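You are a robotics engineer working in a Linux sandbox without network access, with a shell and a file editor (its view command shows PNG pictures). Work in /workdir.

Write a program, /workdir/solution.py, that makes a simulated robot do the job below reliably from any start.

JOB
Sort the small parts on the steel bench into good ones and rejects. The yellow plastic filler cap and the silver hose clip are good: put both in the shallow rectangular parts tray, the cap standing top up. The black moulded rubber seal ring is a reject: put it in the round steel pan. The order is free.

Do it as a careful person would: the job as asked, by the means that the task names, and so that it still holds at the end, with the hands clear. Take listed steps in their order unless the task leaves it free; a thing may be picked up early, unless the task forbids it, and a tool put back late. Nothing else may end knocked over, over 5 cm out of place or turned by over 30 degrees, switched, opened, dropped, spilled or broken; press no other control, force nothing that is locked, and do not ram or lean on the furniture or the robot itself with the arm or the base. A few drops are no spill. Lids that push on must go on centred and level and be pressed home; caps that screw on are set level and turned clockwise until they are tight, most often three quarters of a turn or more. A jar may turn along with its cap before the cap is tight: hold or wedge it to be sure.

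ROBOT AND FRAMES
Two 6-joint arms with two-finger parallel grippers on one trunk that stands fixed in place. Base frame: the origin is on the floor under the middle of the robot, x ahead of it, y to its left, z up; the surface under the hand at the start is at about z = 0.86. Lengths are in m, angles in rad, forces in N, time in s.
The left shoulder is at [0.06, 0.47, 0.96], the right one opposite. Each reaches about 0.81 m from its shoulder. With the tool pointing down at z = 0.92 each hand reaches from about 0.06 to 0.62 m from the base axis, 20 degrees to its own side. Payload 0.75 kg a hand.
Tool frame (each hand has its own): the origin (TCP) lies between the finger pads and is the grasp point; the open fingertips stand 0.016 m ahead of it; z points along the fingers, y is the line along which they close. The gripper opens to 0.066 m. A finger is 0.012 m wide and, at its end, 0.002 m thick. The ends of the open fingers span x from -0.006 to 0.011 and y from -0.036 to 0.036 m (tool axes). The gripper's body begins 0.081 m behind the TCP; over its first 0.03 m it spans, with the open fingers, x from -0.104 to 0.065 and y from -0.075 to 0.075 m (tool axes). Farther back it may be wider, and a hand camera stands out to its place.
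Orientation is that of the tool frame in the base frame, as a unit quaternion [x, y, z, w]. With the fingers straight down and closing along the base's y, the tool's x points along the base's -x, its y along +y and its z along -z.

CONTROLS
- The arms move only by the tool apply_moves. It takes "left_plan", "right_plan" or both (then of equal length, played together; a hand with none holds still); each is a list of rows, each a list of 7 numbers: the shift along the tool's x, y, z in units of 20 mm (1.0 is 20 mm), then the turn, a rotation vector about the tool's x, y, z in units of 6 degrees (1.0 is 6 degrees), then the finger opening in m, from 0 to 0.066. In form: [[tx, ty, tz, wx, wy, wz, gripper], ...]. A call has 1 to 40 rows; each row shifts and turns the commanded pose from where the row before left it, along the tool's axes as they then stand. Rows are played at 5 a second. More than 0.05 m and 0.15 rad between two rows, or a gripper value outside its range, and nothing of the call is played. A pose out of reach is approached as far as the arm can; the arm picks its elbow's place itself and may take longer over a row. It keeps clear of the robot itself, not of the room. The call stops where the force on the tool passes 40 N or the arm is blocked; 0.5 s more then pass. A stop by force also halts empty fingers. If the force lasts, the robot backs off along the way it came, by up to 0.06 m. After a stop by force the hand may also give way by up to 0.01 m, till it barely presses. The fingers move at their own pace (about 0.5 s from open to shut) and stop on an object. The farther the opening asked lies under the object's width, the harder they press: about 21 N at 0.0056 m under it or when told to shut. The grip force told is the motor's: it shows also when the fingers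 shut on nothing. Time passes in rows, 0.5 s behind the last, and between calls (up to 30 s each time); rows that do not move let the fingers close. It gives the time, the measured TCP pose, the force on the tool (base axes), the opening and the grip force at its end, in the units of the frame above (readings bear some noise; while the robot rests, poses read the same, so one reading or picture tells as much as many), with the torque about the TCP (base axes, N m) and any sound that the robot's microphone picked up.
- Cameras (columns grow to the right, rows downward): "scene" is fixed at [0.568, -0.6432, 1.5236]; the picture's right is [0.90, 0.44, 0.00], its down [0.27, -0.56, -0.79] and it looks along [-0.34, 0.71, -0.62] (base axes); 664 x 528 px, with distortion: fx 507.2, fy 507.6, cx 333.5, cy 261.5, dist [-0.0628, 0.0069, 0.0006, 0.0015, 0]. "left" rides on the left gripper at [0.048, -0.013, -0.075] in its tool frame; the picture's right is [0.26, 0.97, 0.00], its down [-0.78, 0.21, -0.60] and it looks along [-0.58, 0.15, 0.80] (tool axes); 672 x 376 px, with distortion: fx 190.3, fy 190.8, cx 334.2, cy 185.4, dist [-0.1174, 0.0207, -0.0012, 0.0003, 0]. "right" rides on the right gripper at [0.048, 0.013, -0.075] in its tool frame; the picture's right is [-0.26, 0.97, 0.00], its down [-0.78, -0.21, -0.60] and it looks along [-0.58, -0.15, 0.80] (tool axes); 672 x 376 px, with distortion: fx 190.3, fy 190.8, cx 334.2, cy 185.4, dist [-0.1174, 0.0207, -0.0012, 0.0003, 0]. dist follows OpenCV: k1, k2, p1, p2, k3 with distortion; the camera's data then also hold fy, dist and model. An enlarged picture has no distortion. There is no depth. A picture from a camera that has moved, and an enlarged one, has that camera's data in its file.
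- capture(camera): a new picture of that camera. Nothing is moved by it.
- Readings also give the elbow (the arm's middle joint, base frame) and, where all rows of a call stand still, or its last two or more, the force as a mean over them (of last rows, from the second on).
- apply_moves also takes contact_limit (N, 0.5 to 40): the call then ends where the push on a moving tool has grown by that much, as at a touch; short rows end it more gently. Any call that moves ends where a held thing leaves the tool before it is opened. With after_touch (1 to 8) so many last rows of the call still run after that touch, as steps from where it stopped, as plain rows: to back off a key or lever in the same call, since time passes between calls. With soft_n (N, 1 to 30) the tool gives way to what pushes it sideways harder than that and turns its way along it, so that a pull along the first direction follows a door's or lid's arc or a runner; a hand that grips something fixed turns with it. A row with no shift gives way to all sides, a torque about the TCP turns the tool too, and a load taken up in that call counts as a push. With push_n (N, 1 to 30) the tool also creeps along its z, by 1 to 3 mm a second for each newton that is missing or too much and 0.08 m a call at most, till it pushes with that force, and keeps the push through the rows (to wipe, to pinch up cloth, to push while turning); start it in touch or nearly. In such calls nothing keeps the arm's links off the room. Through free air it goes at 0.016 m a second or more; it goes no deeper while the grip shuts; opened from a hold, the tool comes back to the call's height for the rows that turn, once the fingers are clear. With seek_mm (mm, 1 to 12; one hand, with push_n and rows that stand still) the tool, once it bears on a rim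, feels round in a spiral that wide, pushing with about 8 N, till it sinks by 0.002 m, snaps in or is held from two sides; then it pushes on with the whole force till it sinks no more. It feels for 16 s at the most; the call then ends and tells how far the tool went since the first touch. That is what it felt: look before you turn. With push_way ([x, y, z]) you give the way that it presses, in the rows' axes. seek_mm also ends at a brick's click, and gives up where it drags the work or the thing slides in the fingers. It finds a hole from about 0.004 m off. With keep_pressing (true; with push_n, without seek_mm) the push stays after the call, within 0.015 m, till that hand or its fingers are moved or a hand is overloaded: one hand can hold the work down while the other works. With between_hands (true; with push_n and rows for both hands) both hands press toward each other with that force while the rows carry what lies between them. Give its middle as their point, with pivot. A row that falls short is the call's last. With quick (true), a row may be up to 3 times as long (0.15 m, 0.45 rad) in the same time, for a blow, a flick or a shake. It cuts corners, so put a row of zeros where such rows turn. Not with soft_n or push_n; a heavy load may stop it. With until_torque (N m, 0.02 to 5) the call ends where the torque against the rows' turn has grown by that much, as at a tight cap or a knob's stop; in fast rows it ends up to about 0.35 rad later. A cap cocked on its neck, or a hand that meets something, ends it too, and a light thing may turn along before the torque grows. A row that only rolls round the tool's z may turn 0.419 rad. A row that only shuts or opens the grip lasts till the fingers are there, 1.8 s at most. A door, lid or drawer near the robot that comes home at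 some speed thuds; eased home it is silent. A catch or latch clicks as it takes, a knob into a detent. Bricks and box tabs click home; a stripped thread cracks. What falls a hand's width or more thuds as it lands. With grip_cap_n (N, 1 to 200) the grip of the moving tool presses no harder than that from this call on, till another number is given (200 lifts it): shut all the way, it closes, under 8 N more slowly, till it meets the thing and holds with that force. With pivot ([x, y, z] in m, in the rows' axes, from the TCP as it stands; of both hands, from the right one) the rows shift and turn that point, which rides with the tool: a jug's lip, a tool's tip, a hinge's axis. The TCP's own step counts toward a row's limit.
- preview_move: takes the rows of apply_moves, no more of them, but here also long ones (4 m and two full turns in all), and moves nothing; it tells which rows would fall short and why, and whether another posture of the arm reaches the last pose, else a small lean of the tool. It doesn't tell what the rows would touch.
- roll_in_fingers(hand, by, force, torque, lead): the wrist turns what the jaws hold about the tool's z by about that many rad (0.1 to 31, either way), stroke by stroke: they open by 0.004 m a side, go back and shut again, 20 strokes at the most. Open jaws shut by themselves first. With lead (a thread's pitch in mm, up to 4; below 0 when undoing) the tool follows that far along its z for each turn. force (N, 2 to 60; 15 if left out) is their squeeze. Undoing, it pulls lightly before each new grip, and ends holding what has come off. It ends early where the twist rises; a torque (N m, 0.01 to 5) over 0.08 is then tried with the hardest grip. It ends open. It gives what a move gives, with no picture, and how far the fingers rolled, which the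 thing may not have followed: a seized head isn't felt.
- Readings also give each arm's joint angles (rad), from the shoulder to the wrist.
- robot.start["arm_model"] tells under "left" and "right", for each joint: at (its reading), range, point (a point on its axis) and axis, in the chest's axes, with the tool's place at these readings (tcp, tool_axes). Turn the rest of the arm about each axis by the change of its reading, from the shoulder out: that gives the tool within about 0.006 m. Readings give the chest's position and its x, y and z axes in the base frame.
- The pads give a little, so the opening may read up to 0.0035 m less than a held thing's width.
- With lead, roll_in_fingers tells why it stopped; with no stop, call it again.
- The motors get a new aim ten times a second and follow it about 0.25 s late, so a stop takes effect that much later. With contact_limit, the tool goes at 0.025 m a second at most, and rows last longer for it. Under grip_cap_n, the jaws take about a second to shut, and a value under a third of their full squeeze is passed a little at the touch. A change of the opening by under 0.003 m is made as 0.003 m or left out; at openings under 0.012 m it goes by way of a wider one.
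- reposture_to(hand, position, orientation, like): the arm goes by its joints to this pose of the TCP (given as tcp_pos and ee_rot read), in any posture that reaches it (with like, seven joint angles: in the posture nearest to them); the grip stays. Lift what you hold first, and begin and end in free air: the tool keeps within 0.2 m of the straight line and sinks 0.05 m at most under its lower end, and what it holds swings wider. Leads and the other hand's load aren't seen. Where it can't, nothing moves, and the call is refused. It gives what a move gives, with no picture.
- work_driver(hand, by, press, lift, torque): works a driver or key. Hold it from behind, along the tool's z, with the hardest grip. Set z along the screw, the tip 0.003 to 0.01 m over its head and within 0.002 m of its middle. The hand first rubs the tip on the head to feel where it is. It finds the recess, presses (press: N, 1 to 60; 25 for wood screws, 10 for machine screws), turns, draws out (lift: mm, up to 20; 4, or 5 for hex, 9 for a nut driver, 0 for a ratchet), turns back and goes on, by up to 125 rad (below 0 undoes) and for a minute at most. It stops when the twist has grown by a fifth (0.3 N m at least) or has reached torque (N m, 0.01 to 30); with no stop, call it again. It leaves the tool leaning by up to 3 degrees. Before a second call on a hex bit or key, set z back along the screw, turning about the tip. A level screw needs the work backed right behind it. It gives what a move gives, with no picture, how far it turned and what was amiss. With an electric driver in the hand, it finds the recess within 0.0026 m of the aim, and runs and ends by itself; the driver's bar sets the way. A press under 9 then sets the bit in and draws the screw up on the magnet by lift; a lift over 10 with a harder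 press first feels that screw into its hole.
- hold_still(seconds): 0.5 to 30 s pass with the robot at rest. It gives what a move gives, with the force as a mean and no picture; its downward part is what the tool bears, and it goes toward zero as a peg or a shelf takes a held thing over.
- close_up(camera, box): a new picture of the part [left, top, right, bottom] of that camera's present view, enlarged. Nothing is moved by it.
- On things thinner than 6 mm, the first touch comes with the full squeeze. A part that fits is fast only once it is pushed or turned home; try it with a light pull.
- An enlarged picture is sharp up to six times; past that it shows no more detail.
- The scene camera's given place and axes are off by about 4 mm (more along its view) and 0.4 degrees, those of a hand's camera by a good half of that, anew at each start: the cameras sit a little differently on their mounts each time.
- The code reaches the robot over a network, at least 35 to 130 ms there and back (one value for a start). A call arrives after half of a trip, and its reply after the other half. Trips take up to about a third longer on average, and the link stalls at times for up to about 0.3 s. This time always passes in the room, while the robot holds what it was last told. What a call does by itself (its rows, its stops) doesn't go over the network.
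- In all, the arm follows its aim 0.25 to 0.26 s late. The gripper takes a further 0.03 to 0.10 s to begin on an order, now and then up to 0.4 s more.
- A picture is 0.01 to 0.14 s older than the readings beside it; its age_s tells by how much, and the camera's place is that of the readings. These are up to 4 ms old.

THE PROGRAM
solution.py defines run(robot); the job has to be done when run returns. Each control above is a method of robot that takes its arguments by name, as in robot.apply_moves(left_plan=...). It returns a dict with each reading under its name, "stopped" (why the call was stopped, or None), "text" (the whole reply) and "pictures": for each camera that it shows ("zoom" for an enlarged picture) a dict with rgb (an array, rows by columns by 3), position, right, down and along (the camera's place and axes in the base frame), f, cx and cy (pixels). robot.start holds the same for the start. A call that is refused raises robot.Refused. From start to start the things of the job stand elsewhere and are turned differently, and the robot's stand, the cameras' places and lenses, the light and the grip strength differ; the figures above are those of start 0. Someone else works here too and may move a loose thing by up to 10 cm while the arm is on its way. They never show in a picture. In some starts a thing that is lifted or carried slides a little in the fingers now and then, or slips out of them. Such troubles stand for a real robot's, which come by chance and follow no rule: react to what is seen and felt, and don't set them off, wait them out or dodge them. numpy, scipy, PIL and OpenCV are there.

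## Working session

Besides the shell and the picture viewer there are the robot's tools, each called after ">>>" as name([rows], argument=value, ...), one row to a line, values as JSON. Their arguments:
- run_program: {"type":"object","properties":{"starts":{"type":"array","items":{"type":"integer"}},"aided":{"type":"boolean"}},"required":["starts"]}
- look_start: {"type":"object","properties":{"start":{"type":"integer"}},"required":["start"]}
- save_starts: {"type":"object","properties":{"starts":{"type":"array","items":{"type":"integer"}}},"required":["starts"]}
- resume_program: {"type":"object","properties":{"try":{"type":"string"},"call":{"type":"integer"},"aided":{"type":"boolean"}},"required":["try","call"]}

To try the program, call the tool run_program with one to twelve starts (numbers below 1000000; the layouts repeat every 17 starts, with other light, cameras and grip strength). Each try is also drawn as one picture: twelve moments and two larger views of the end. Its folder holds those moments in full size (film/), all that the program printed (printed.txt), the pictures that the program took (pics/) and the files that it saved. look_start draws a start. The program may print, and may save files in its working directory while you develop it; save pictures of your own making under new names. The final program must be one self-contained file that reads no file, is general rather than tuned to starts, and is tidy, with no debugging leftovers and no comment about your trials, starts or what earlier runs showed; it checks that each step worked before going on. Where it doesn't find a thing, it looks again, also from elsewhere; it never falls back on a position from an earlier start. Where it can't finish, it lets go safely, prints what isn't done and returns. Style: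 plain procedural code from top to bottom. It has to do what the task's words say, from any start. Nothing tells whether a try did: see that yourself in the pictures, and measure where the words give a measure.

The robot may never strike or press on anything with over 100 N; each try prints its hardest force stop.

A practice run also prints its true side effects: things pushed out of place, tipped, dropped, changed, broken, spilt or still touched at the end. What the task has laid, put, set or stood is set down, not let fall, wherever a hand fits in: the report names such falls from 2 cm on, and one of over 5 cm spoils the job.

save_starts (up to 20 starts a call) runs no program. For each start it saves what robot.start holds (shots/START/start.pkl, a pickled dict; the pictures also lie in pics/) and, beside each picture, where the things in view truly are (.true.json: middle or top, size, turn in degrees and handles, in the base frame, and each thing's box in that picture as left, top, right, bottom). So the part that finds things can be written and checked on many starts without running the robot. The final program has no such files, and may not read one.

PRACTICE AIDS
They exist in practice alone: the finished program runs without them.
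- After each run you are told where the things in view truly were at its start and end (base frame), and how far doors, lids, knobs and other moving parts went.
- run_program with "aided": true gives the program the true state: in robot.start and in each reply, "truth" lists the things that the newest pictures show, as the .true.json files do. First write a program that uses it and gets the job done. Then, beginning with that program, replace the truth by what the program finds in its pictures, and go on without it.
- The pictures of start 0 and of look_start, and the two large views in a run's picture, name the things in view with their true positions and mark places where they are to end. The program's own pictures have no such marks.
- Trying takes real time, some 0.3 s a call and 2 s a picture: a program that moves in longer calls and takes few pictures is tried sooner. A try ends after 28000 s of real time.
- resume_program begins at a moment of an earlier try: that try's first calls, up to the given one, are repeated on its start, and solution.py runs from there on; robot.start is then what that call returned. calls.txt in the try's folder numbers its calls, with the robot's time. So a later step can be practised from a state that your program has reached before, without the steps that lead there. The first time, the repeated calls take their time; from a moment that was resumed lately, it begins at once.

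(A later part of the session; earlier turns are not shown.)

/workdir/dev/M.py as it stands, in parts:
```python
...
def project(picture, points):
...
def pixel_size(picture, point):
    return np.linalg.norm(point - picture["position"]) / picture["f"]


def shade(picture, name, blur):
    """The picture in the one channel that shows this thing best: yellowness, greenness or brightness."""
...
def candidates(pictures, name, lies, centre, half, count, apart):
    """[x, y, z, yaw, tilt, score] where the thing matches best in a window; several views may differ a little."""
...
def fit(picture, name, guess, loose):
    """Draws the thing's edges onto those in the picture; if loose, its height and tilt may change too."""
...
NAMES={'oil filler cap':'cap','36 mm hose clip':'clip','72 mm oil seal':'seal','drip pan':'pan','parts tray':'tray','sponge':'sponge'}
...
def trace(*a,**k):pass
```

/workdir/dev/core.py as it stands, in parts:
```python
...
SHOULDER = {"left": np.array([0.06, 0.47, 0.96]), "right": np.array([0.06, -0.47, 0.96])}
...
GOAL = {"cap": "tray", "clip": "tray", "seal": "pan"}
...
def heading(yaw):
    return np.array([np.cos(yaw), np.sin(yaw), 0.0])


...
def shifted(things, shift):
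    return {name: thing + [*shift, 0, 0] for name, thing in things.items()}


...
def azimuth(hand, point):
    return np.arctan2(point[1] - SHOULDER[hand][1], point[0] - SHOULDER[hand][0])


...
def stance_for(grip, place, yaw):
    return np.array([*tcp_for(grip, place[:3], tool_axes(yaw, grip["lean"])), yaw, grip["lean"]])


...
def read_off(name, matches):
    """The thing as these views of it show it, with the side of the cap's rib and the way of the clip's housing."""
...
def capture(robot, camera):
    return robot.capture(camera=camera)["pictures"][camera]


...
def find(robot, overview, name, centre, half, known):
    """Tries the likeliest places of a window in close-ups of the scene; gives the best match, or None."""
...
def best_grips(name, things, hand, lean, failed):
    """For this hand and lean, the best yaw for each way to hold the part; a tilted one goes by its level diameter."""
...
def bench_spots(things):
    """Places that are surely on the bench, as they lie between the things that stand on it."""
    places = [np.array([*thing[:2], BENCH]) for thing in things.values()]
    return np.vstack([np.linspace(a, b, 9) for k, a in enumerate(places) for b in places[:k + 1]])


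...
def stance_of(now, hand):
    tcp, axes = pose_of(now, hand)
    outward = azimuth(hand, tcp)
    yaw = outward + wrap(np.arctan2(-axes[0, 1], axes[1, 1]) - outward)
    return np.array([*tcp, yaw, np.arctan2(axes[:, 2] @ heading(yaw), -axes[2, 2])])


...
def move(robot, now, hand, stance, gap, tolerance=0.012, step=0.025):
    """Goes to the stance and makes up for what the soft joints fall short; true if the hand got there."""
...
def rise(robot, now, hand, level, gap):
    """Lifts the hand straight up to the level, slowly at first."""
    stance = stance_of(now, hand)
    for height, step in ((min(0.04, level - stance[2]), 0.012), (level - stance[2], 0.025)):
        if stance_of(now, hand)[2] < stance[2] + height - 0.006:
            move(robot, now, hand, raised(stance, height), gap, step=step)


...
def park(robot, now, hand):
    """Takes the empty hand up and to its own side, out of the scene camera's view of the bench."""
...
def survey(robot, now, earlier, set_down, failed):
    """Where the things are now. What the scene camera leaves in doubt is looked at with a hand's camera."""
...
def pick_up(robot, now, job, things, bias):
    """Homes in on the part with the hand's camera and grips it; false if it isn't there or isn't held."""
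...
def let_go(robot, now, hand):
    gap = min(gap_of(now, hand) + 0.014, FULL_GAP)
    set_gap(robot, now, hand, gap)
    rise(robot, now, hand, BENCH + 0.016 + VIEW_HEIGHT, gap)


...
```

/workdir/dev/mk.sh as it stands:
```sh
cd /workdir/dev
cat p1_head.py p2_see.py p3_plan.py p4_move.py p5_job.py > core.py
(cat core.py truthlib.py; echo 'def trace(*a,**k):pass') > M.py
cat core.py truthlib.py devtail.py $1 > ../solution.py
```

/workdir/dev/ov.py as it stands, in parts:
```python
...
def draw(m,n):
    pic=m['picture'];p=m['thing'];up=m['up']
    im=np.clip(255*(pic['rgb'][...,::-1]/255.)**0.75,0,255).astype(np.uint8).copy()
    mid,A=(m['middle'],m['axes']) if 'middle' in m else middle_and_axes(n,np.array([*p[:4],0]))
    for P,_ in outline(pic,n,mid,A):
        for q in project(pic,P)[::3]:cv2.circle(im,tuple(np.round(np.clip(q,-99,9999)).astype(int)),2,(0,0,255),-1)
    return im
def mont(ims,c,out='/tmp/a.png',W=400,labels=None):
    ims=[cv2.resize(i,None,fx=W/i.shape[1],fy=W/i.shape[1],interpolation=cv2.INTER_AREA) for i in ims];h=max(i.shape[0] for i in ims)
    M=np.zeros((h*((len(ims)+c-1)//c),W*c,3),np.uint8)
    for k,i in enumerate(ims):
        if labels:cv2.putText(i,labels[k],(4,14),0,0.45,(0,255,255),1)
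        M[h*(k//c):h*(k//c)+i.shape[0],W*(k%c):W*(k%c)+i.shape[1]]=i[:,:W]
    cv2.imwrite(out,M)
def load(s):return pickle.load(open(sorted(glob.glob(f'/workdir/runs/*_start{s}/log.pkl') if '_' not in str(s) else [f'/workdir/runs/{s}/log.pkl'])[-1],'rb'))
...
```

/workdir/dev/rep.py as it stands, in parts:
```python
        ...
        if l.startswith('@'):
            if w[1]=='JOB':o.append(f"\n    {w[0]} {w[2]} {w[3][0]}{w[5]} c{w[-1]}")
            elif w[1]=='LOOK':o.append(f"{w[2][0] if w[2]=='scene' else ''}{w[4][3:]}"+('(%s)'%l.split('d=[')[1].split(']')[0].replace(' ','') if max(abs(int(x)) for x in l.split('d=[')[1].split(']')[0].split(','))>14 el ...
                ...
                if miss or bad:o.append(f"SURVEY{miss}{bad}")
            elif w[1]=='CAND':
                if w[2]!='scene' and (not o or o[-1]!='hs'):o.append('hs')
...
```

```bash
cd /workdir/dev
cat > x_drop.py <<'E'

def _run(robot,_main=_run):
    now=dict(robot.start);bias={h:np.zeros(3) for h in SHOULDER}
    rng=np.random.default_rng(int(abs(sum(now['left_tcp_pos'])*1e4+now['pictures']['scene']['rgb'].sum()))%100000)
    things=survey(robot,now,{},{},[]);B=bench_spots(things)
    for name in DROPS:
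      for k in range(3):
        hand='left' if things[name][1]>0.05 else 'right'
        a=-30 if name!='seal' else 0
        opts=[g for h in SHOULDER for aa in (a,50) for g in best_grips(name,shifted(things,bias[h]),h,np.radians(aa),[])]
        job=dict(min(opts,key=lambda g:g['cost']+(3 if g['lean']>0.5 else 0)),goal='bench',total=0);hand=job['hand'];trace('job',job=job)
        if pick_up(robot,now,job,things,bias):
            here=stance_of(now,hand);rise(robot,now,hand,0.985 if name=='seal' else 0.96,0.0)
            if name=='seal':
                p=things['pan'][:3]+bias[hand]+rng.uniform(0.04,0.085)*heading(rng.uniform(0,6.28));lean=rng.uniform(0,0.7);z=0.975
            else:
                u=rng.uniform(0,1);t=things['tray'];p=things[name][:3]*(1-u)+u*(t[:3]+[-0.04,rng.uniform(-.08,.08),0])+bias[hand]
                lean=np.radians(rng.uniform(50,62)) if job['lean']<0 else np.radians(-35);z=0.95
            st=stance_for(dict(job,lean=lean),p,job['yaw'] if name!='seal' else azimuth(hand,p));st[2]=z
            move(robot,now,hand,st,0.0,0.01)
            here=stance_of(now,hand)
            now.update(robot.apply_moves(**{hand+'_plan':[[0,0,0,0,(1.3 if job['lean']<0 else -1.3)*(name=='cap'),0,0.066]]*3}))
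            let_go(robot,now,hand);park(robot,now,hand);break
        let_go(robot,now,hand);things=survey(robot,now,things,{},[]) if k==0 and name==DROPS[0] else dict(things,**{name:(lambda m:read_off(name,[m]) if m else things[name])((park(robot,now,hand),find(robot,capture(robot,'scene'),name,things[name][:3],(0.12,0.12),{}))[1])})
    capture(robot,'scene')
    trace('dropped',state=str([(NAMES[x['name']],x['centre'],x['tilt']) for x in _S['raw'] if NAMES.get(x['name']) in GOAL]))
    robot.start=now;_main(robot)
DROPS=('seal','clip','cap')
E
python - <<'E'
s=open('rep.py').read()
s=s.replace("            elif w[1]=='CAND':","            elif w[1]=='EXAMINE':o.append('ex%.2f'%max(map(float,l.split('|')[0].split()[3:])))\n            elif w[1] in('FOUND','DROPPED'):o.append('\\n  '+' '.join(w).replace(', ',','))\n            elif w[1]=='CAND':")
s=s.replace("{w[3][0]}{w[5]} c","{w[3][0]}{w[5]} c")
open('rep.py','w').write(s)
E
sh mk.sh x_drop.py; python -m pyflakes core.py 2>/dev/null | grep -v trace
```

```text
(no output)
```

>>> run_program(starts=[300,301,302,303], aided=true)

```text
start 300: the program ran to its end; ended at 1888 s after 1137 calls; force stops 0; side effects: head cap tipped; clip s17 tipped; picture: runs/011_start300/film.png
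truly, at the start (base frame, m): oil filler cap middle [0.33, -0.08, 0.873], turned -90.0 degrees; parts tray top [0.52, -0.08, 0.863], turned -90.0 degrees; 36 mm hose clip middle [0.299, -0.197, 0.866], turned -131.0 degrees; 72 mm oil seal middle [0.344, 0.039, 0.865], turned -39.0 degrees; drip pan middle [0.371, 0.334, 0.893], turned 107.0 degrees; parts tray middle [0.52, -0.08, 0.875], turned -90.0 degrees; sponge middle [0.52, -0.25, 0.876]; combination spanner middle [0.53, 0.259, 0.864], turned -96.0 degrees; fitting bench bushes drawer middle [0.342, 0.01, 0.721], slid to 0.0 (shut 0.0, open 0.288)
truly, at the end (base frame, m): oil filler cap middle [0.479, 0.131, 0.883], turned 25.0 degrees; parts tray top [0.522, -0.077, 0.863], turned -90.0 degrees; 36 mm hose clip middle [0.504, -0.125, 0.869], turned 3.0 degrees; 72 mm oil seal middle [0.376, 0.306, 0.869], turned 148.0 degrees; drip pan middle [0.369, 0.33, 0.893], turned 106.0 degrees; 62 mm ball bearing middle [0.59, 0.4, 0.869], turned -90.0 degrees
truly, parts that move: fitting bench bushes drawer slides from 0 (shut) to 288 (open) mm: 0 at the start, 0 to 0 on the way, 0 at the end; fitting bench sockets drawer slides from 0 (shut) to 288 (open) mm: 0 at the start, 0 to 0 on the way, 0 at the end; fitting bench springs drawer slides from 0 (shut) to 288 (open) mm: 0 at the start, 0 to 0 on the way, 0 at the end; valve spring retainer slides from 0 (shut) to 18 (open) mm: -0 at the start, -0 to -0 on the way, -0 at the end; spring tester ram slides from 0 (shut) to 36 (open) mm: -0 at the start, -0 to -0 on the way, -0 at the end
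Not done: the cap is not set down in the tray.

start 301: the program ran to its end; ended at 1099 s after 589 calls; force stops 0; side effects: none; picture: runs/011_start301/film.png
truly, at the start (base frame, m): oil filler cap middle [0.33, -0.08, 0.873], turned -90.0 degrees; parts tray top [0.52, -0.08, 0.863], turned -90.0 degrees; 36 mm hose clip middle [0.26, -0.138, 0.866], turned -65.0 degrees; 72 mm oil seal middle [0.31, 0.009, 0.865], turned -124.0 degrees; drip pan middle [0.311, 0.156, 0.893], turned -87.0 degrees; parts tray middle [0.52, -0.08, 0.875], turned -90.0 degrees; sponge middle [0.52, -0.25, 0.876]; fitting bench bushes drawer middle [0.342, 0.01, 0.721], slid to 0.0 (shut 0.0, open 0.288); combination spanner middle [0.53, 0.259, 0.864], turned -96.0 degrees
truly, at the end (base frame, m): oil filler cap middle [0.527, -0.077, 0.876], turned -28.0 degrees; parts tray top [0.52, -0.08, 0.863], turned -90.0 degrees; 36 mm hose clip middle [0.492, -0.136, 0.869], turned 155.0 degrees; 72 mm oil seal middle [0.334, 0.164, 0.869], turned 32.0 degrees; drip pan middle [0.312, 0.157, 0.893], turned -87.0 degrees; 62 mm ball bearing middle [0.59, 0.4, 0.869], turned -90.0 degrees
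truly, parts that move: fitting bench bushes drawer slides from 0 (shut) to 288 (open) mm: 0 at the start, 0 to 0 on the way, 0 at the end; fitting bench sockets drawer slides from 0 (shut) to 288 (open) mm: 0 at the start, 0 to 0 on the way, 0 at the end; fitting bench springs drawer slides from 0 (shut) to 288 (open) mm: 0 at the start, 0 to 0 on the way, 0 at the end; valve spring retainer slides from 0 (shut) to 18 (open) mm: -0 at the start, -0 to -0 on the way, -0 at the end
Done: the cap and the clip are in the tray, the seal is in the pan.

start 302: the program ran to its end; ended at 7476 s after 2038 calls; force stops 0; side effects: clip s17 tipped; clip s17 was dropped, not set down; 36 mm hose clip was let fall 7 cm into its place; 72 mm oil seal was let fall 4 cm into its place; picture: runs/011_start302/film.png
truly, at the start (base frame, m): oil filler cap middle [0.33, 0.07, 0.873], turned -90.0 degrees; parts tray top [0.52, 0.07, 0.863], turned -90.0 degrees; 36 mm hose clip middle [0.391, 0.092, 0.866], turned -176.0 degrees; 72 mm oil seal middle [0.29, 0.178, 0.865], turned 139.0 degrees; drip pan middle [0.354, 0.353, 0.893], turned 95.0 degrees; combination spanner middle [0.53, 0.409, 0.864], turned -96.0 degrees; parts tray middle [0.52, 0.07, 0.875], turned -90.0 degrees
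truly, at the end (base frame, m): oil filler cap middle [0.522, 0.147, 0.876], turned 135.0 degrees; parts tray top [0.521, 0.067, 0.863], turned -90.0 degrees; 36 mm hose clip middle [0.421, 0.086, 0.881], turned 134.0 degrees; 72 mm oil seal middle [0.303, 0.398, 0.93], turned 172.0 degrees; drip pan middle [0.354, 0.353, 0.893], turned 95.0 degrees; combination spanner middle [0.53, 0.409, 0.864], turned -96.0 degrees; 62 mm ball bearing middle [0.59, 0.55, 0.869], turned -90.0 degrees
truly, parts that move: fitting bench bushes drawer slides from 0 (shut) to 288 (open) mm: 0 at the start, 0 to 0 on the way, 0 at the end; fitting bench springs drawer slides from 0 (shut) to 288 (open) mm: 0 at the start, 0 to 0 on the way, 0 at the end; valve spring retainer slides from 0 (shut) to 18 (open) mm: -0 at the start, -0 to -0 on the way, -0 at the end; fitting bench sockets drawer slides from 0 (shut) to 288 (open) mm: 0 at the start, 0 to 0 on the way, 0 at the end; spring tester ram slides from 0 (shut) to 36 (open) mm: -0 at the start, -0 to -0 on the way, -0 at the end
Not done: the clip is not set down in the tray.
Not done: the seal is not set down in the pan.

start 303: the program ran to its end; ended at 6425 s after 1679 calls; force stops 1, the hardest at 40 N; side effects: clip s17 tipped; 72 mm oil seal was let fall 4 cm into its place; picture: runs/011_start303/film.png
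truly, at the start (base frame, m): oil filler cap middle [0.33, 0.07, 0.873], turned -90.0 degrees; parts tray top [0.52, 0.07, 0.863], turned -90.0 degrees; 36 mm hose clip middle [0.388, -0.087, 0.866], turned -111.0 degrees; 72 mm oil seal middle [0.355, 0.193, 0.865], turned 81.0 degrees; drip pan middle [0.359, 0.459, 0.893], turned 155.0 degrees; sponge middle [0.52, -0.1, 0.876]; parts tray middle [0.52, 0.07, 0.875], turned -90.0 degrees; combination spanner middle [0.53, 0.409, 0.864], turned -96.0 degrees; fitting bench bushes drawer middle [0.342, 0.16, 0.721], slid to 0.0 (shut 0.0, open 0.288)
truly, at the end (base frame, m): oil filler cap middle [0.516, 0.118, 0.876], turned -157.0 degrees; parts tray top [0.524, 0.071, 0.863], turned -91.0 degrees; 36 mm hose clip middle [0.532, 0.025, 0.869], turned -107.0 degrees; 72 mm oil seal middle [0.299, 0.431, 0.93], turned 115.0 degrees; drip pan middle [0.359, 0.459, 0.893], turned 155.0 degrees; combination spanner middle [0.53, 0.409, 0.864], turned -96.0 degrees; 62 mm ball bearing middle [0.589, 0.559, 0.869], turned -91.0 degrees
truly, parts that move: fitting bench bushes drawer slides from 0 (shut) to 288 (open) mm: 0 at the start, 0 to 0 on the way, 0 at the end; valve spring retainer slides from 0 (shut) to 18 (open) mm: -0 at the start, -0 to -0 on the way, -0 at the end; fitting bench sockets drawer slides from 0 (shut) to 288 (open) mm: 0 at the start, 0 to 0 on the way, 0 at the end; fitting bench springs drawer slides from 0 (shut) to 288 (open) mm: 0 at the start, 0 to 0 on the way, 0 at the end; spring tester ram slides from 0 (shut) to 36 (open) mm: -0 at the start, -0 to -0 on the way, -0 at the end; height comparator ram slides from 0 (shut) to 78 (open) mm: -0 at the start, -0 to -0 on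 the way, -0 at the end; height comparator lever turns from 0 (shut) to 100 (open) degrees: -0 at the start, -0 to -0 on the way, -0 at the end; spring tester gauge needle turns from -5 (shut) to 280 (open) degrees: -0.1 at the start, -0.1 to -0.1 on the way, -0.1 at the end
Not done: the seal is not set down in the pan.
```

```bash
cd /workdir/dev; python rep.py 011_start30[01] | sed -E 's/(ex0\.[0-9]+ ){6,}/ex.. /g' | cut -c1-260
```

```text
011_start300 
    @6.0 seal->bench l0 c0.0 .75 .72 T0.6 G10.0 
    @46.9 clip->bench r-30 c0.0 .95(-1,16,8) .92 T2.1 G32.4 
    @80.4 cap->bench r-30 c0.0 .96 .91 T2.4 G45.6 
  @117.6 DROPPED state=[('cap',[0.414,-0.157,0.874],152),('clip',[0.385,-0.191,0.866],180),('seal',[0.467,0.397,0.865],180)] ex.. 
  @387.8 FOUND cap [401,-164]y86t158 true [([0.414,-0.157,0.874],152)] 
    @387.8 clip->tray r5 c0.3 .92 .89 T3.3 G32.6 s.89 s.88 S1.9,32.5 .87 ex0.92 
  @477.8 FOUND cap [399,-169]y54t155 true [([0.414,-0.157,0.874],151)] 
    @477.8 seal->pan l0 c0.9 .72 .59 T-0.4 G10.0 s.77 s.78 .51 S3.9,9.8 .78 ex0.93 
  @571.1 FOUND cap [399,-170]y57t154 true [([0.414,-0.157,0.874],151)] 
    @571.1 cap->bench r40+0 c44.4 .89 .89 T0.2 G46.7 S-3.7,46.5 ex0.93 
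  @661.9 FOUND cap [353,124]y39t154 true [([0.363,0.142,0.874],151)] 
    @661.9 cap->bench l-10+63 c15.7 .00 .00 T-0.9 G47.3 S-5.3,47.3 ex0.76 ex0.77 
  @772.5 FOUND cap [488,118]y132t91 true [([0.491,0.124,0.884],90)] 
    @772.5 cap->bench l30-62 c2.3 .91 .91 T-1.9 G46.6 S-7.4,46.6 ex0.87 
  @862.1 FOUND cap [388,131]y-94t154 true [([0.387,0.142,0.874],151)] 
    @862.1 cap->bench l-10+64 c15.3 .00 .00 T-0.8 G47.4 S-0.5,47.3 ex0.73 ex0.73 
  @970.8 FOUND cap [489,126]y136t90 true [([0.493,0.133,0.883],90)] 
    @970.8 cap->bench l30-62 c2.3 .88 .90 T-1.8 G45.4 S-4.1,45.4 ex0.90 
  @1058.4 FOUND cap [382,136]y-69t154 true [([0.387,0.145,0.874],152)] 
    @1058.4 cap->bench l-10+64 c15.2 .00 .00 T0.1 G46.2 S-0.9,46.1 ex0.74 ex0.75 
  @1167.5 FOUND cap [491,123]y131t91 true [([0.494,0.13,0.883],90)] 
    @1167.5 cap->bench l30-62 c2.3 .87 .88 T0.5 G45.3 S-1.4,45.3 ex0.92 
  @1254.2 FOUND cap [381,136]y-72t154 true [([0.386,0.145,0.874],152)] 
    @1254.2 cap->bench l-10+64 c15.2 .00 .00 T-3.8 G46.7 S-3.1,46.6 ex0.73 ex0.73 
  @1364.8 FOUND cap [490,128]y131t90 true [([0.493,0.135,0.883],90)] 
    @1364.8 cap->bench l30-62 c2.3 .87 .87 T0.3 G45.4 S-4.2,45.4 ex0.92 
  @1452.2 FOUND cap [381,138]y-71t154 true [([0.386,0.147,0.874],152)] 
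    @1452.2 cap->bench l-10+64 c15.2 .00 .00 T-1.0 G46.7 S-0.8,46.6 ex0.77 
  @1537.9 FOUND cap [496,128]y128t91 true [([0.5,0.134,0.884],90)] 
    @1537.9 cap->bench l30-62 c2.3 .87 .89 T0.5 G46.4 S-9.7,45.5 ex0.91 
  @1630.8 FOUND cap [385,132]y0t180 true [([0.385,0.147,0.873],180)] 
    @1630.8 cap->bench l-35+89 c16.8 .00 .00 T1.0 G46.3 S0.9,46.3 ex0.79 
  @1717.8 FOUND cap [489,116]y127t91 true [([0.493,0.122,0.884],90)] 
    @1717.8 cap->bench l30-62 c2.3 .89(8,0,16) .88 T-0.7 G46.6 S-2.6,46.6 ex0.91 
  @1804.3 FOUND cap [379,136]y-39t139 true [([0.384,0.145,0.874],152)] 
    @1804.3 cap->bench l0+48 c15.0 .00 .00 T-0.2 G48.4 S3.6,48.3 ex0.83 
  @1887.6 FOUND cap [482,123]y115t90 true [([0.479,0.131,0.883],90)]
011_start301 
    @6.4 seal->bench l0 c0.0 .81(17,16,-2) 
    @34.0 seal->bench l0 c0.0 .77 .72 T1.3 G11.9 
    @73.7 clip->bench r-30 c0.0 .92 .90 T2.6 G32.5 
    @108.2 cap->bench r-30 c0.0 .96 .93 T0.5 G45.6 
  @145.2 DROPPED state=[('cap',[0.392,-0.061,0.884],90),('clip',[0.351,-0.031,0.866],0),('seal',[0.265,0.034,0.865],180)] ex0.82 
  @189.9 FOUND cap [389,-26]y117t88 true [([0.392,-0.061,0.884],90)] ex0.72 ex0.34 ex0.77 
  @327.8 FOUND seal [264,46]y-0t0 true [([0.265,0.034,0.865],180)] SURVEY[][('cap', '-3', '35')] 
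    @327.8 seal->pan l0 c0.9 .65(18,8,-2) .63 T1.2 G9.2 s.72 s.71 .51(-4,16,1) S2.7,9.2 .81 ex0.78 
  @416.2 FOUND cap [390,-49]y-69t90 true [([0.392,-0.061,0.884],90)] 
    @416.2 clip->tray r5 c1.4 .90 .90 T1.5 G34.8 s.87 s.87 S2.7,34.8 .87 ex0.83 
  @511.5 FOUND cap [391,-48]y-65t91 true [([0.392,-0.061,0.884],90)] 
    @511.5 cap->bench r30-62 c5.5 .14 N ex0.84 
  @572.3 FOUND cap [390,-48]y-65t90 true [([0.392,-0.061,0.884],90)] 
    @572.3 cap->bench r30-62 c6.5 .14 N ex0.85 
  @633.3 FOUND cap [390,-47]y-65t89 true [([0.392,-0.061,0.884],90)] 
    @633.3 cap->bench r30-60 c7.4 .14 N ex0.85 
  @693.0 FOUND cap [390,-46]y-67t89 true [([0.392,-0.061,0.884],90)] 
    @693.0 cap->bench r30-60 c8.4 .13 N ex0.85 
  @750.5 FOUND cap [390,-46]y-65t89 true [([0.392,-0.061,0.884],90)] 
    @750.5 cap->bench r30-60 c9.4 .14 N ex0.80 
  @807.3 FOUND cap [391,-47]y-64t90 true [([0.392,-0.061,0.884],90)] 
    @807.3 cap->bench r30-61 c10.5 .14 N ex0.85 
  @864.0 FOUND cap [391,-47]y-65t90 true [([0.392,-0.061,0.884],90)] 
    @864.0 cap->bench r30-61 c11.5 .14 N ex0.72 ex0.71 ex0.39 
  @976.9 FOUND cap [389,-45]y-61t92 true [([0.392,-0.061,0.884],90)] 
    @976.9 cap->bench r0+46 c6.6 .85 .86 T-0.6 G45.6 S0.6,45.6 
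    @1024.7 cap->tray r20 c0.8 .96 .96 T-0.7 G46.2 s.77 s.53(27,0,0) S-0.5,46.2 .74
```

```bash
cd /workdir/dev; python rep.py 011_start30[23] | sed -E 's/(ex0\.[0-9]+ ){6,}/ex.. /g' | cut -c1-200 | awk 'NR<26 || /011_start303/{c=1} {if(NR<26)print; else if(/011_start303/){k=NR;print} else if(k&&NR<k+30)print}'; grep EXAMINE ../runs/011_start300/trace.txt | sed -n '1,3p;14,22p' | cut -c1-260; grep EXAMINE ../runs/011_start301/trace.txt | sed -n '1p;5,6p' | cut -c1-260;  grep -A3 "@511.5 JOB" ../runs/011_start301/trace.txt | cut -c1-200
```

```text
011_start302 
    @3.5 seal->bench l0 c0.0 .82 .75 T-2.3 G10.1 
    @42.1 clip->bench l-30 c0.0 .94 .92 T-1.2 G35.0 
    @78.4 cap->bench l-30 c0.0 .97 .96 T-2.2 G45.8 
  @116.1 DROPPED state=[('cap',[0.478,0.103,0.876],0),('clip',[0.421,0.086,0.881],90),('seal',[0.303,0.398,0.93],5)] ex0.74 ex0.76 
  @199.6 FOUND clip [443,27]y2t66 true [([0.421,0.086,0.881],90)] ex.. 
  @502.3 FOUND seal [193,388]y-179t84 true [([0.303,0.398,0.93],5)] SURVEY[][('clip', '19', '-56'), ('seal', '-110', '-10')] 
    @502.3 cap->tray l5 c2.4 .83 .71 T-0.3 G46.7 s.79 s.78 S-2.1,46.4 .96 ex0.72 ex0.75 
  @632.5 FOUND clip [441,20]y0t70 true [([0.421,0.086,0.881],90)] ex.. 
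  @978.7 FOUND seal [192,403]y-179t85 true [([0.303,0.398,0.93],5)] SURVEY[][('clip', '16', '-62'), ('seal', '-111', '5')] 
    @978.7 seal->bench l55-74 c7.2 short short short short short N short short short short short ex0.74 ex0.72 
  @1072.5 FOUND clip [440,69]y2t68 true [([0.421,0.086,0.881],90)] ex.. 
  @1417.9 FOUND seal [193,398]y-179t84 true [([0.303,0.398,0.93],5)] SURVEY[][('seal', '-110', '0')] 
    @1417.9 clip->bench l15+40 c7.1 .92(-16,-20,-10) N ex0.73 ex0.76 
  @1515.3 FOUND clip [432,180]y1t68 true [([0.421,0.086,0.881],90)] ex.. 
  @1861.2 FOUND seal [193,388]y-179t84 true [([0.303,0.398,0.93],5)] SURVEY[][('clip', '8', '98'), ('seal', '-110', '-10')] 
    @1861.2 seal->bench l55-73 c8.4 .07(-16,20,-11) N ex0.76 ex0.76 
  @1958.9 FOUND clip [432,181]y1t68 true [([0.421,0.086,0.881],90)] ex.. 
  @2311.4 FOUND seal [192,384]y-179t84 true [([0.303,0.398,0.93],5)] SURVEY[][('clip', '8', '98'), ('seal', '-111', '-14')] 
    @2311.4 seal->bench l55-73 c9.6 .06(-12,31,-13) N ex0.66 ex0.75 
  @2409.8 FOUND clip [432,187]y1t69 true [([0.421,0.086,0.881],90)] ex.. 
  @2748.5 FOUND seal [193,380]y-178t83 true [([0.303,0.398,0.93],5)] SURVEY[][('clip', '8', '104'), ('seal', '-110', '-18')] 
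    @2748.5 clip->bench l-35+57 c26.5 .41(18,1,19) N ex0.67 ex0.75 
  @2846.4 FOUND clip [432,182]y-0t68 true [([0.421,0.086,0.881],90)] ex.. 
  @3186.2 FOUND seal [195,409]y-179t83 true [([0.303,0.398,0.93],5)] SURVEY[][('clip', '7', '100'), ('seal', '-108', '11')] 
011_start303 
    @5.3 seal->bench l0 c0.0 .89 .16 
    @35.8 seal->bench l0 c0.0 .88 .75 T-2.6 G10.1 
    @73.7 clip->bench r-30 c0.0 .95 .95 T1.0 G41.4 
    @111.4 cap->bench l-30 c0.0 .97 .95 T-2.6 G45.4 
  @148.2 DROPPED state=[('cap',[0.523,0.124,0.876],0),('clip',[0.421,-0.067,0.866],180),('seal',[0.299,0.431,0.93],0)] ex.. 
  @510.8 FOUND seal [604,570]y0t0 true [([0.299,0.431,0.93],0)] SURVEY[][('seal', '305', '139')] 
    @510.8 cap->tray l15 c0.9 .96 .96 T-1.0 G45.8 s.80 s.80 S0.8,45.6 .87 ex.. 
  @920.6 FOUND seal [200,431]y3t90 true [([0.299,0.431,0.93],0)] SURVEY[][('seal', '-99', '0')] 
    @920.6 clip->tray r35 c4.7 .90 .90 T2.7 G34.7 s.80 s.82 S2.5,34.7 .90 ex.. 
  @1244.0 FOUND seal [195,501]y-178t86 true [([0.299,0.431,0.93],0)] SURVEY[][('seal', '-104', '70')] 
    @1244.0 seal->bench l55-75 c7.3 short short short short short N short short short short ex.. 
  @1622.4 FOUND seal [190,436]y-179t90 true [([0.299,0.431,0.93],0)] SURVEY[][('seal', '-109', '5')] 
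    @1622.4 seal->bench l55-78 c9.2 short short short short short N ex.. 
  @2004.1 FOUND seal [604,570]y-0t0 true [([0.299,0.431,0.93],0)] SURVEY[][('seal', '305', '139')] 
    @2004.1 seal->pan l5 c1.0 .41 N ex.. 
  @2368.7 FOUND seal [604,570]y0t0 true [([0.299,0.431,0.93],0)] SURVEY[][('seal', '305', '139')] 
    @2368.7 seal->pan l5 c1.1 .45(-3,-9,-18) N ex.. 
  @2781.5 FOUND seal [204,216]y-180t89 true [([0.299,0.431,0.93],0)] SURVEY[][('seal', '-95', '-215')] 
    @2781.5 seal->bench l55-78 c10.3 .11 N ex.. 
  @3150.1 FOUND seal [194,396]y-178t89 true [([0.299,0.431,0.93],0)] SURVEY[][('seal', '-105', '-35')] 
    @3150.1 seal->bench l55-77 c10.9 short .12(36,30,4) N [STOP t3158.5 +2222s z0.988] short short short short ex.. 
  @3525.6 FOUND seal [164,400]y3t70 true [([0.299,0.431,0.93],0)] SURVEY[][('seal', '-135', '-31')] 
    @3525.6 seal->bench l-35+59 c10.4 .29(16,1,-7) N ex.. 
  @3874.8 FOUND seal [197,319]y180t89 true [([0.299,0.431,0.93],0)] SURVEY[][('seal', '-102', '-112')] 
    @3874.8 seal->bench l55-77 c13.0 .10(16,5,2) N ex.. 
  @4245.9 FOUND seal [604,570]y0t0 true [([0.299,0.431,0.93],0)] SURVEY[][('seal', '305', '139')] 
    @4245.9 seal->pan l5 c1.1 .45(-8,-7,-19) N ex.. 
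  @4638.6 FOUND seal [195,422]y-179t89 true [([0.299,0.431,0.93],0)] SURVEY[][('seal', '-104', '-9')] 
    @4638.6 seal->bench l55-78 c14.0 short short short short short N ex.. 
@144.3 EXAMINE cap 0.05 0.05 0.05 0.06 0.11 0.10 0.03 0.11 0.08 0.05 | 0.07[447, -28, 869]y0t63rib0.52f-0.21 0.19[442, -6, 847]y-0t62rib0.27f-0.10 0.08[456, -36, 872]y-0t70rib0.08f0.18
@174.6 EXAMINE cap 0.07 0.05 0.06 0.08 0.05 0.17 0.14 0.25 0.10 0.09 | 0.07[421, -25, 856]y-0t67rib0.55f0.29 0.57[423, -11, 857]y-6t60rib0.15f0.02 0.10[417, -33, 851]y-0t64rib0.87f-0.16
@204.3 EXAMINE cap 0.05 0.03 0.04 0.03 0.05 0.03 0.04 0.04 0.03 0.03 | 0.04[459, 57, 864]y-105t46rib0.21f0.70 0.05[456, 49, 847]y-103t44rib0.34f0.24 0.05[442, 46, 870]y-108t50rib0.31f0.05
@754.0 EXAMINE cap 0.32 0.22 0.52 0.50 0.57 0.59 0.35 0.37 0.77 0.59 | 0.80[486, 116, 861]y131t91rib0.43f0.14 0.82[488, 118, 866]y132t91rib0.61f0.47 0.70[492, 119, 871]y133t90rib0.40f0.39
@842.3 EXAMINE cap 0.76 0.76 0.87 0.75 0.83 0.64 0.63 0.61 0.28 0.28 | 0.80[381, 132, 855]y102t30rib0.08f0.65 0.88[383, 133, 869]y96t28rib0.04f0.92 0.93[388, 131, 865]y86t26rib0.03f0.98
@930.0 EXAMINE cap 0.30 0.33 0.44 0.44 0.57 0.41 0.28 0.31 0.73 0.57 | 0.69[486, 123, 862]y136t91rib0.44f0.12 0.86[489, 126, 866]y136t90rib0.60f0.50 0.65[494, 128, 872]y135t89rib0.38f0.37
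@953.8 EXAMINE cap 0.33 0.32 0.47 0.47 0.59 0.51 0.27 0.41 0.72 0.73 | 0.68[488, 124, 859]y136t91rib0.49f0.15 0.84[490, 126, 864]y137t91rib0.62f0.45 0.66[494, 127, 871]y136t89rib0.38f0.37
@1039.2 EXAMINE cap 0.75 0.72 0.90 0.75 0.82 0.59 0.58 0.49 0.36 0.31 | 0.80[380, 135, 857]y113t31rib0.09f0.66 0.99[382, 136, 870]y111t26rib0.03f0.96 0.91[387, 133, 863]y109t28rib0.05f0.92
@1124.7 EXAMINE cap 0.32 0.32 0.46 0.48 0.59 0.19 0.26 0.24 0.74 0.54 | 0.70[490, 122, 858]y131t91rib0.37f0.14 0.85[490, 124, 867]y131t91rib0.48f0.50 0.67[495, 124, 869]y131t90rib0.42f0.40
@1149.4 EXAMINE cap 0.31 0.31 0.55 0.44 0.53 0.45 0.25 0.37 0.75 0.74 | 0.70[487, 121, 864]y130t92rib0.37f0.11 0.84[491, 123, 865]y131t91rib0.60f0.45 0.69[495, 124, 870]y132t90rib0.42f0.39
@1234.2 EXAMINE cap 0.78 0.75 0.92 0.77 0.82 0.54 0.58 0.46 0.37 0.33 | 0.86[379, 134, 856]y114t30rib0.09f0.68 0.99[381, 136, 870]y108t26rib0.03f0.96 0.92[385, 133, 863]y110t29rib0.04f0.92
@1321.4 EXAMINE cap 0.33 0.31 0.46 0.47 0.60 0.30 0.28 0.26 0.72 0.73 | 0.69[485, 126, 862]y130t91rib0.26f0.09 0.84[490, 128, 865]y131t90rib0.53f0.51 0.68[494, 127, 867]y132t89rib0.38f0.40
@171.8 EXAMINE cap 0.53 0.15 0.43 0.15 0.54 0.20 0.51 0.13 0.82 0.13 | 0.80[399, -33, 855]y114t84rib0.62f0.37 0.83[389, -26, 851]y117t88rib0.43f0.67 0.84[391, -25, 858]y117t87rib0.50f0.48
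@400.4 EXAMINE cap 0.31 0.21 0.43 0.13 0.44 0.25 0.50 0.26 0.68 0.78 | 0.75[390, -49, 864]y111t90rib0.86f-0.43 0.77[395, -41, 851]y112t90rib0.84f-0.14 0.81[389, -44, 861]y114t87rib0.65f0.39
@494.6 EXAMINE cap 0.29 0.10 0.37 0.09 0.50 0.40 0.53 0.37 0.83 0.62 | 0.88[391, -48, 862]y115t89rib0.79f-0.44 0.78[397, -36, 846]y115t88rib0.84f-0.17 0.83[388, -44, 863]y115t88rib0.60f0.37
@511.5 JOB cap->bench right lean 30-62 yaw 115 shift 0.0 cost 4.8 total 5.5
    517.7 right n=24 [0.4087, -0.0923, 0.9775] gap 0.0658 F [-16.9, -12.5, -4.4]  
@517.7 LOOK right cap p=0.14 at [388, -47, 867] d=[2, -6, 9] tilt 89 true-err [-4, 14, 14]
@517.7 NOPICK 
```

```bash
cd /workdir/dev; cat > ex.py <<'E'
from ov import *
# start:t ... -> the three views of the best option
ims=[];lab=[];cache={}
for a in sys.argv[1:]:
    s,t,*k=a.split(':');L=cache.get(s) or cache.setdefault(s,load(s))
    e=[e for e in L if e['tag'] in('examine','look') and abs(e['t']-float(t))<0.06][-1]
    for m in (e['options'][int(np.argmax(e['proofs']))] if e['tag']=='examine' else [e['match']]):
        im=draw(m,e['name']);u=project(m['picture'],m['middle']);r=int(0.07/pixel_size(m['picture'],m['middle']))
        im=cv2.getRectSubPix(im,(2*r,2*r),tuple(map(float,u)));ims.append(im);lab.append(f"{a} {m['proof']:.2f} f{m['facing']:.2f}")
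mont(ims,6,W=210,labels=lab)
E
ls -la ../runs/011*/log.pkl; grep -h "EXAMINE clip" ../runs/011_start302/trace.txt | head -2 | cut -c1-200; grep -h "EXAMINE seal" ../runs/011_start302/trace.txt | head -3 | cut -c1-200; python ex.py 300:754.0 301:171.8 301:494.6 301:517.7 301:517.7 301:517.7 302:$(grep -h "EXAMINE clip" ../runs/011_start302/trace.txt | head -1 | cut -d' ' -f1 | tr -d @) 302:$(grep -h "EXAMINE seal" ../runs/011_start302/trace.txt | head -1 | cut -d' ' -f1 | tr -d @)
```

```text
-rw-r--r-- 1 agent agent  445057995 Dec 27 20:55 ../runs/011_start300/log.pkl
-rw-r--r-- 1 agent agent  283623257 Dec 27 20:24 ../runs/011_start301/log.pkl
-rw-r--r-- 1 agent agent 1064625350 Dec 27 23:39 ../runs/011_start302/log.pkl
-rw-r--r-- 1 agent agent  826068545 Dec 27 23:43 ../runs/011_start303/log.pkl
@142.0 EXAMINE clip 0.38 0.39 0.37 0.32 0.44 0.46 0.74 0.71 0.66 0.56 | 0.99[433, -12, 845]y-3t57 0.85[456, -7, 856]y-3t54 0.38[439, -22, 870]y3t66
@176.1 EXAMINE clip 0.37 0.17 0.34 0.45 0.50 0.60 0.73 0.76 0.47 0.44 | 0.86[438, 5, 873]y4t77 0.89[442, 28, 843]y7t58 0.53[443, 27, 863]y2t66
@210.3 EXAMINE seal 0.15 0.10 0.14 0.24 0.18 0.32 0.35 0.33 0.47 0.54 | 0.41[200, 388, 850]y-1t89 0.60[167, 411, 858]y-1t88 0.60[185, 410, 847]y178t86
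@254.4 EXAMINE seal 0.30 0.17 0.35 0.25 0.39 0.31 0.32 0.33 0.26 0.18 | 0.31[318, 406, 871]y105t44 0.42[319, 394, 865]y107t47 0.44[298, 384, 861]y110t48
@296.8 EXAMINE seal 0.28 0.30 0.38 0.35 0.30 0.46 0.34 0.28 0.58 0.48 | 0.58[191, 390, 862]y177t87 0.67[180, 398, 851]y-2t88 0.50[193, 388, 846]y-179t84Traceback (most recent call last):
  File "/workdir/dev/ex.py", line 8, in <module>
    im=draw(m,e['name']);u=project(m['picture'],m['middle']);r=int(0.07/pixel_size(m['picture'],m['middle']))
  File "/workdir/dev/ov.py", line 4, in draw
    pic=m['picture'];p=m['thing'];up=m['up']
                                     ~^^^^^^
KeyError: 'up'
```

View /tmp/a.png

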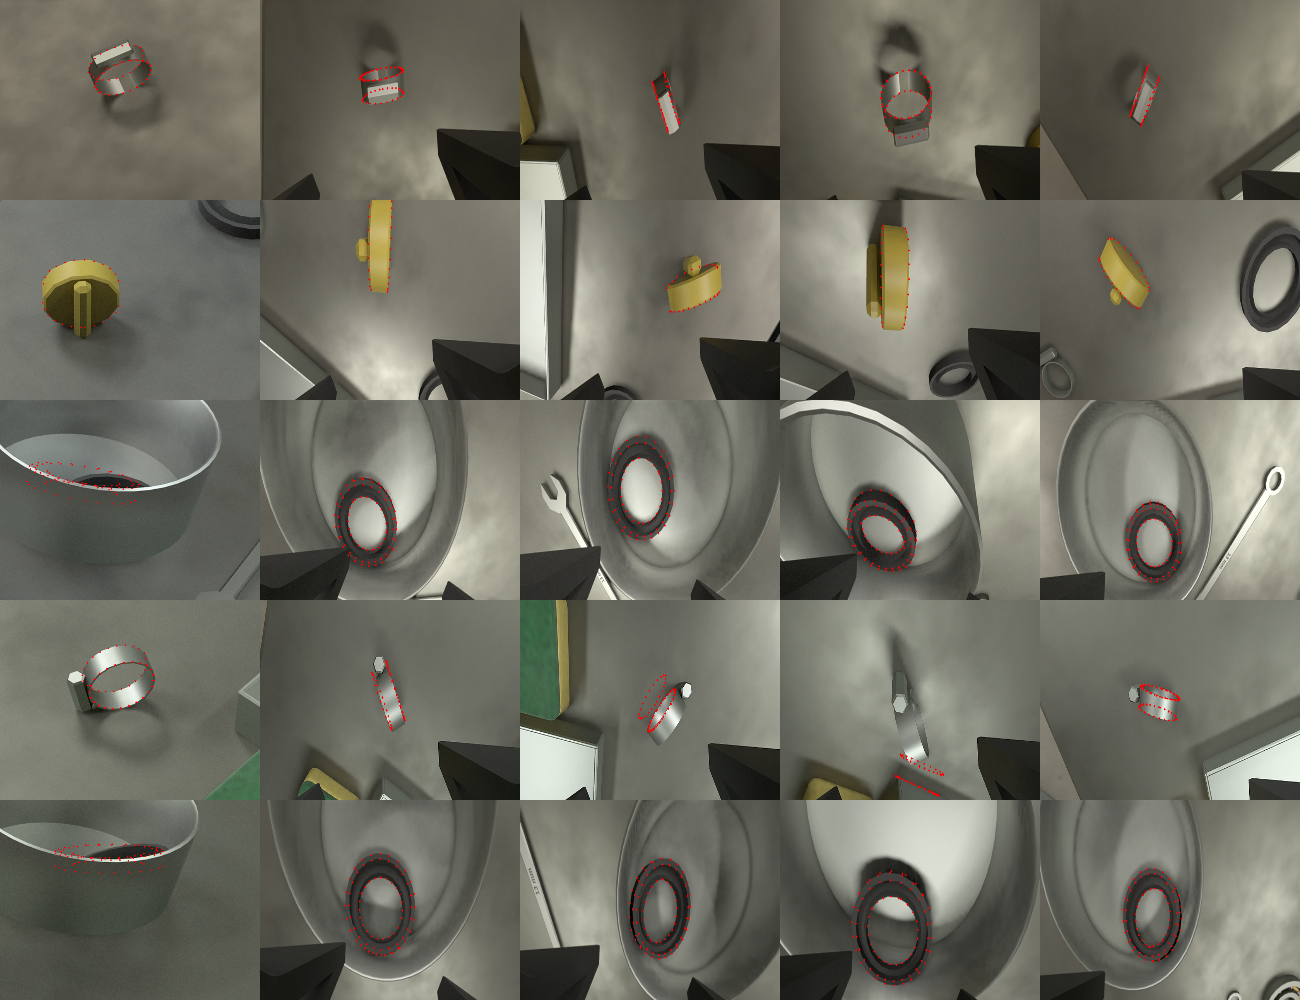

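```bash
cd /workdir/dev; sed -i "s/;up=m\['up'\]//" ov.py; df -h /workdir | tail -1
python - <<'E'
import pickle,numpy as np
from M import *
D=[]
for s in(300,301,302,303):
    f=f'/workdir/runs/011_start{s}/log.pkl';L=pickle.load(open(f,'rb'));keep=[];n=0
    for e in L:
        if e['tag']=='examine' and (s<302 or e['t']<640):
            tr=[t for t in e['raw'] if NAMES.get(t['name'])==e['name'] and 'tilt' in t]
            D.append(dict(s=s,t=e['t'],name=e['name'],centre=e['centre'],pics=[m['picture'] for m in e['options'][0]],true=tr[0] if tr else None,T=e['T']))
        if e['tag'] in('examine','look','survey','job') and (s<302 or e['t']<640):keep.append(e)
    pickle.dump(keep,open(f,'wb'))
pickle.dump(D,open('/workdir/dev/exam.pkl','wb'));print(len(D))
E
du -sh ../runs; python ex.py 300:754.0 301:171.8 301:494.6 301:517.7 301:517.7 301:517.7 302:142.0 302:210.3 302:254.4 302:176.1
```

```text
/dev/vda        252G  7.9G   74G  10% /
65
4.2G	../runs
```

View /tmp/a.png

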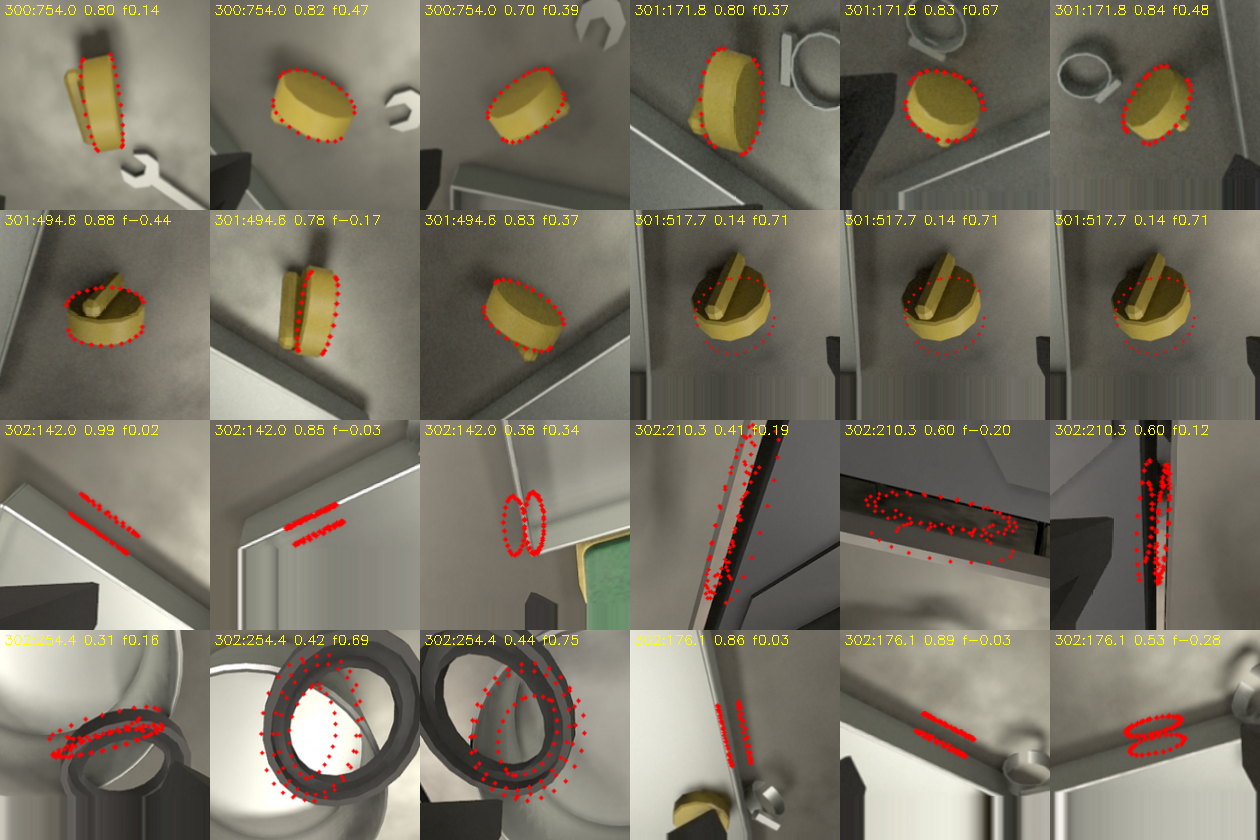

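```bash
cd /workdir/dev; python - <<'E'
from ov import *
e=[e for e in load('301') if e['tag']=='look' and abs(e['t']-517.7)<0.06][-1];pic=e['match']['picture'];g=e['guess'];print(g)
for lv in np.linspace(-0.012,0.012,7):
    for c in candidates([pic],'cap',[g[3:5]],g[:3]+[0,0,lv],(0.035,0.035),3,0.003):
        m=fit(pic,'cap',c,True);print(np.round(c[:3]*1000),round(c[5],1),round(m['proof'],2),np.round(m['thing'][:3]*1000),end=' | ')
    print()
y=shade(pic,'cap',1);cv2.imwrite('/tmp/a.png',np.hstack([cv2.resize(draw(e['match'],'cap'),None,fx=.7,fy=.7),cv2.resize(np.dstack([np.clip(y*150,0,255).astype(np.uint8)]*3),None,fx=.7,fy=.7)]))
E
```

```text
[ 0.38617776 -0.04158988  0.85829511 -1.13257161  1.5807948 ]
[387. -41. 846.] 36.4 0.89 [390. -49. 859.] | [389. -39. 846.] 32.6 0.55 [389. -40. 850.] | [390. -36. 846.] 27.6 0.55 [388. -38. 848.] | 
[389. -45. 850.] 30.9 0.91 [390. -49. 859.] | [382. -21. 850.] 29.7 0.07 [383. -21. 852.] | [387. -43. 850.] 28.8 0.91 [390. -49. 859.] | 
[383. -26. 854.] 33.3 0.08 [383. -28. 856.] | [389. -46. 854.] 31.8 0.91 [390. -49. 859.] | [381. -29. 854.] 30.3 0.11 [381. -32. 856.] | 
[381. -34. 858.] 36.6 0.11 [381. -35. 857.] | [385. -31. 858.] 35.3 0.09 [384. -32. 860.] | [380. -37. 858.] 31.2 0.1 [380. -38. 857.] | 
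[384. -38. 862.] 35.7 0.11 [385. -41. 864.] | [386. -36. 862.] 34.2 0.09 [385. -37. 865.] | [382. -41. 862.] 31.8 0.1 [381. -43. 862.] | 
[388. -45. 866.] 38.1 0.14 [388. -47. 867.] | [385. -45. 866.] 37.4 0.11 [387. -45. 866.] | [389. -42. 866.] 35.4 0.08 [388. -40. 867.] | 
[389. -49. 870.] 43.5 0.14 [389. -50. 869.] | [387. -51. 870.] 34.9 0.14 [388. -50. 870.] | [390. -52. 870.] 34.5 0.16 [389. -50. 868.] | 
```

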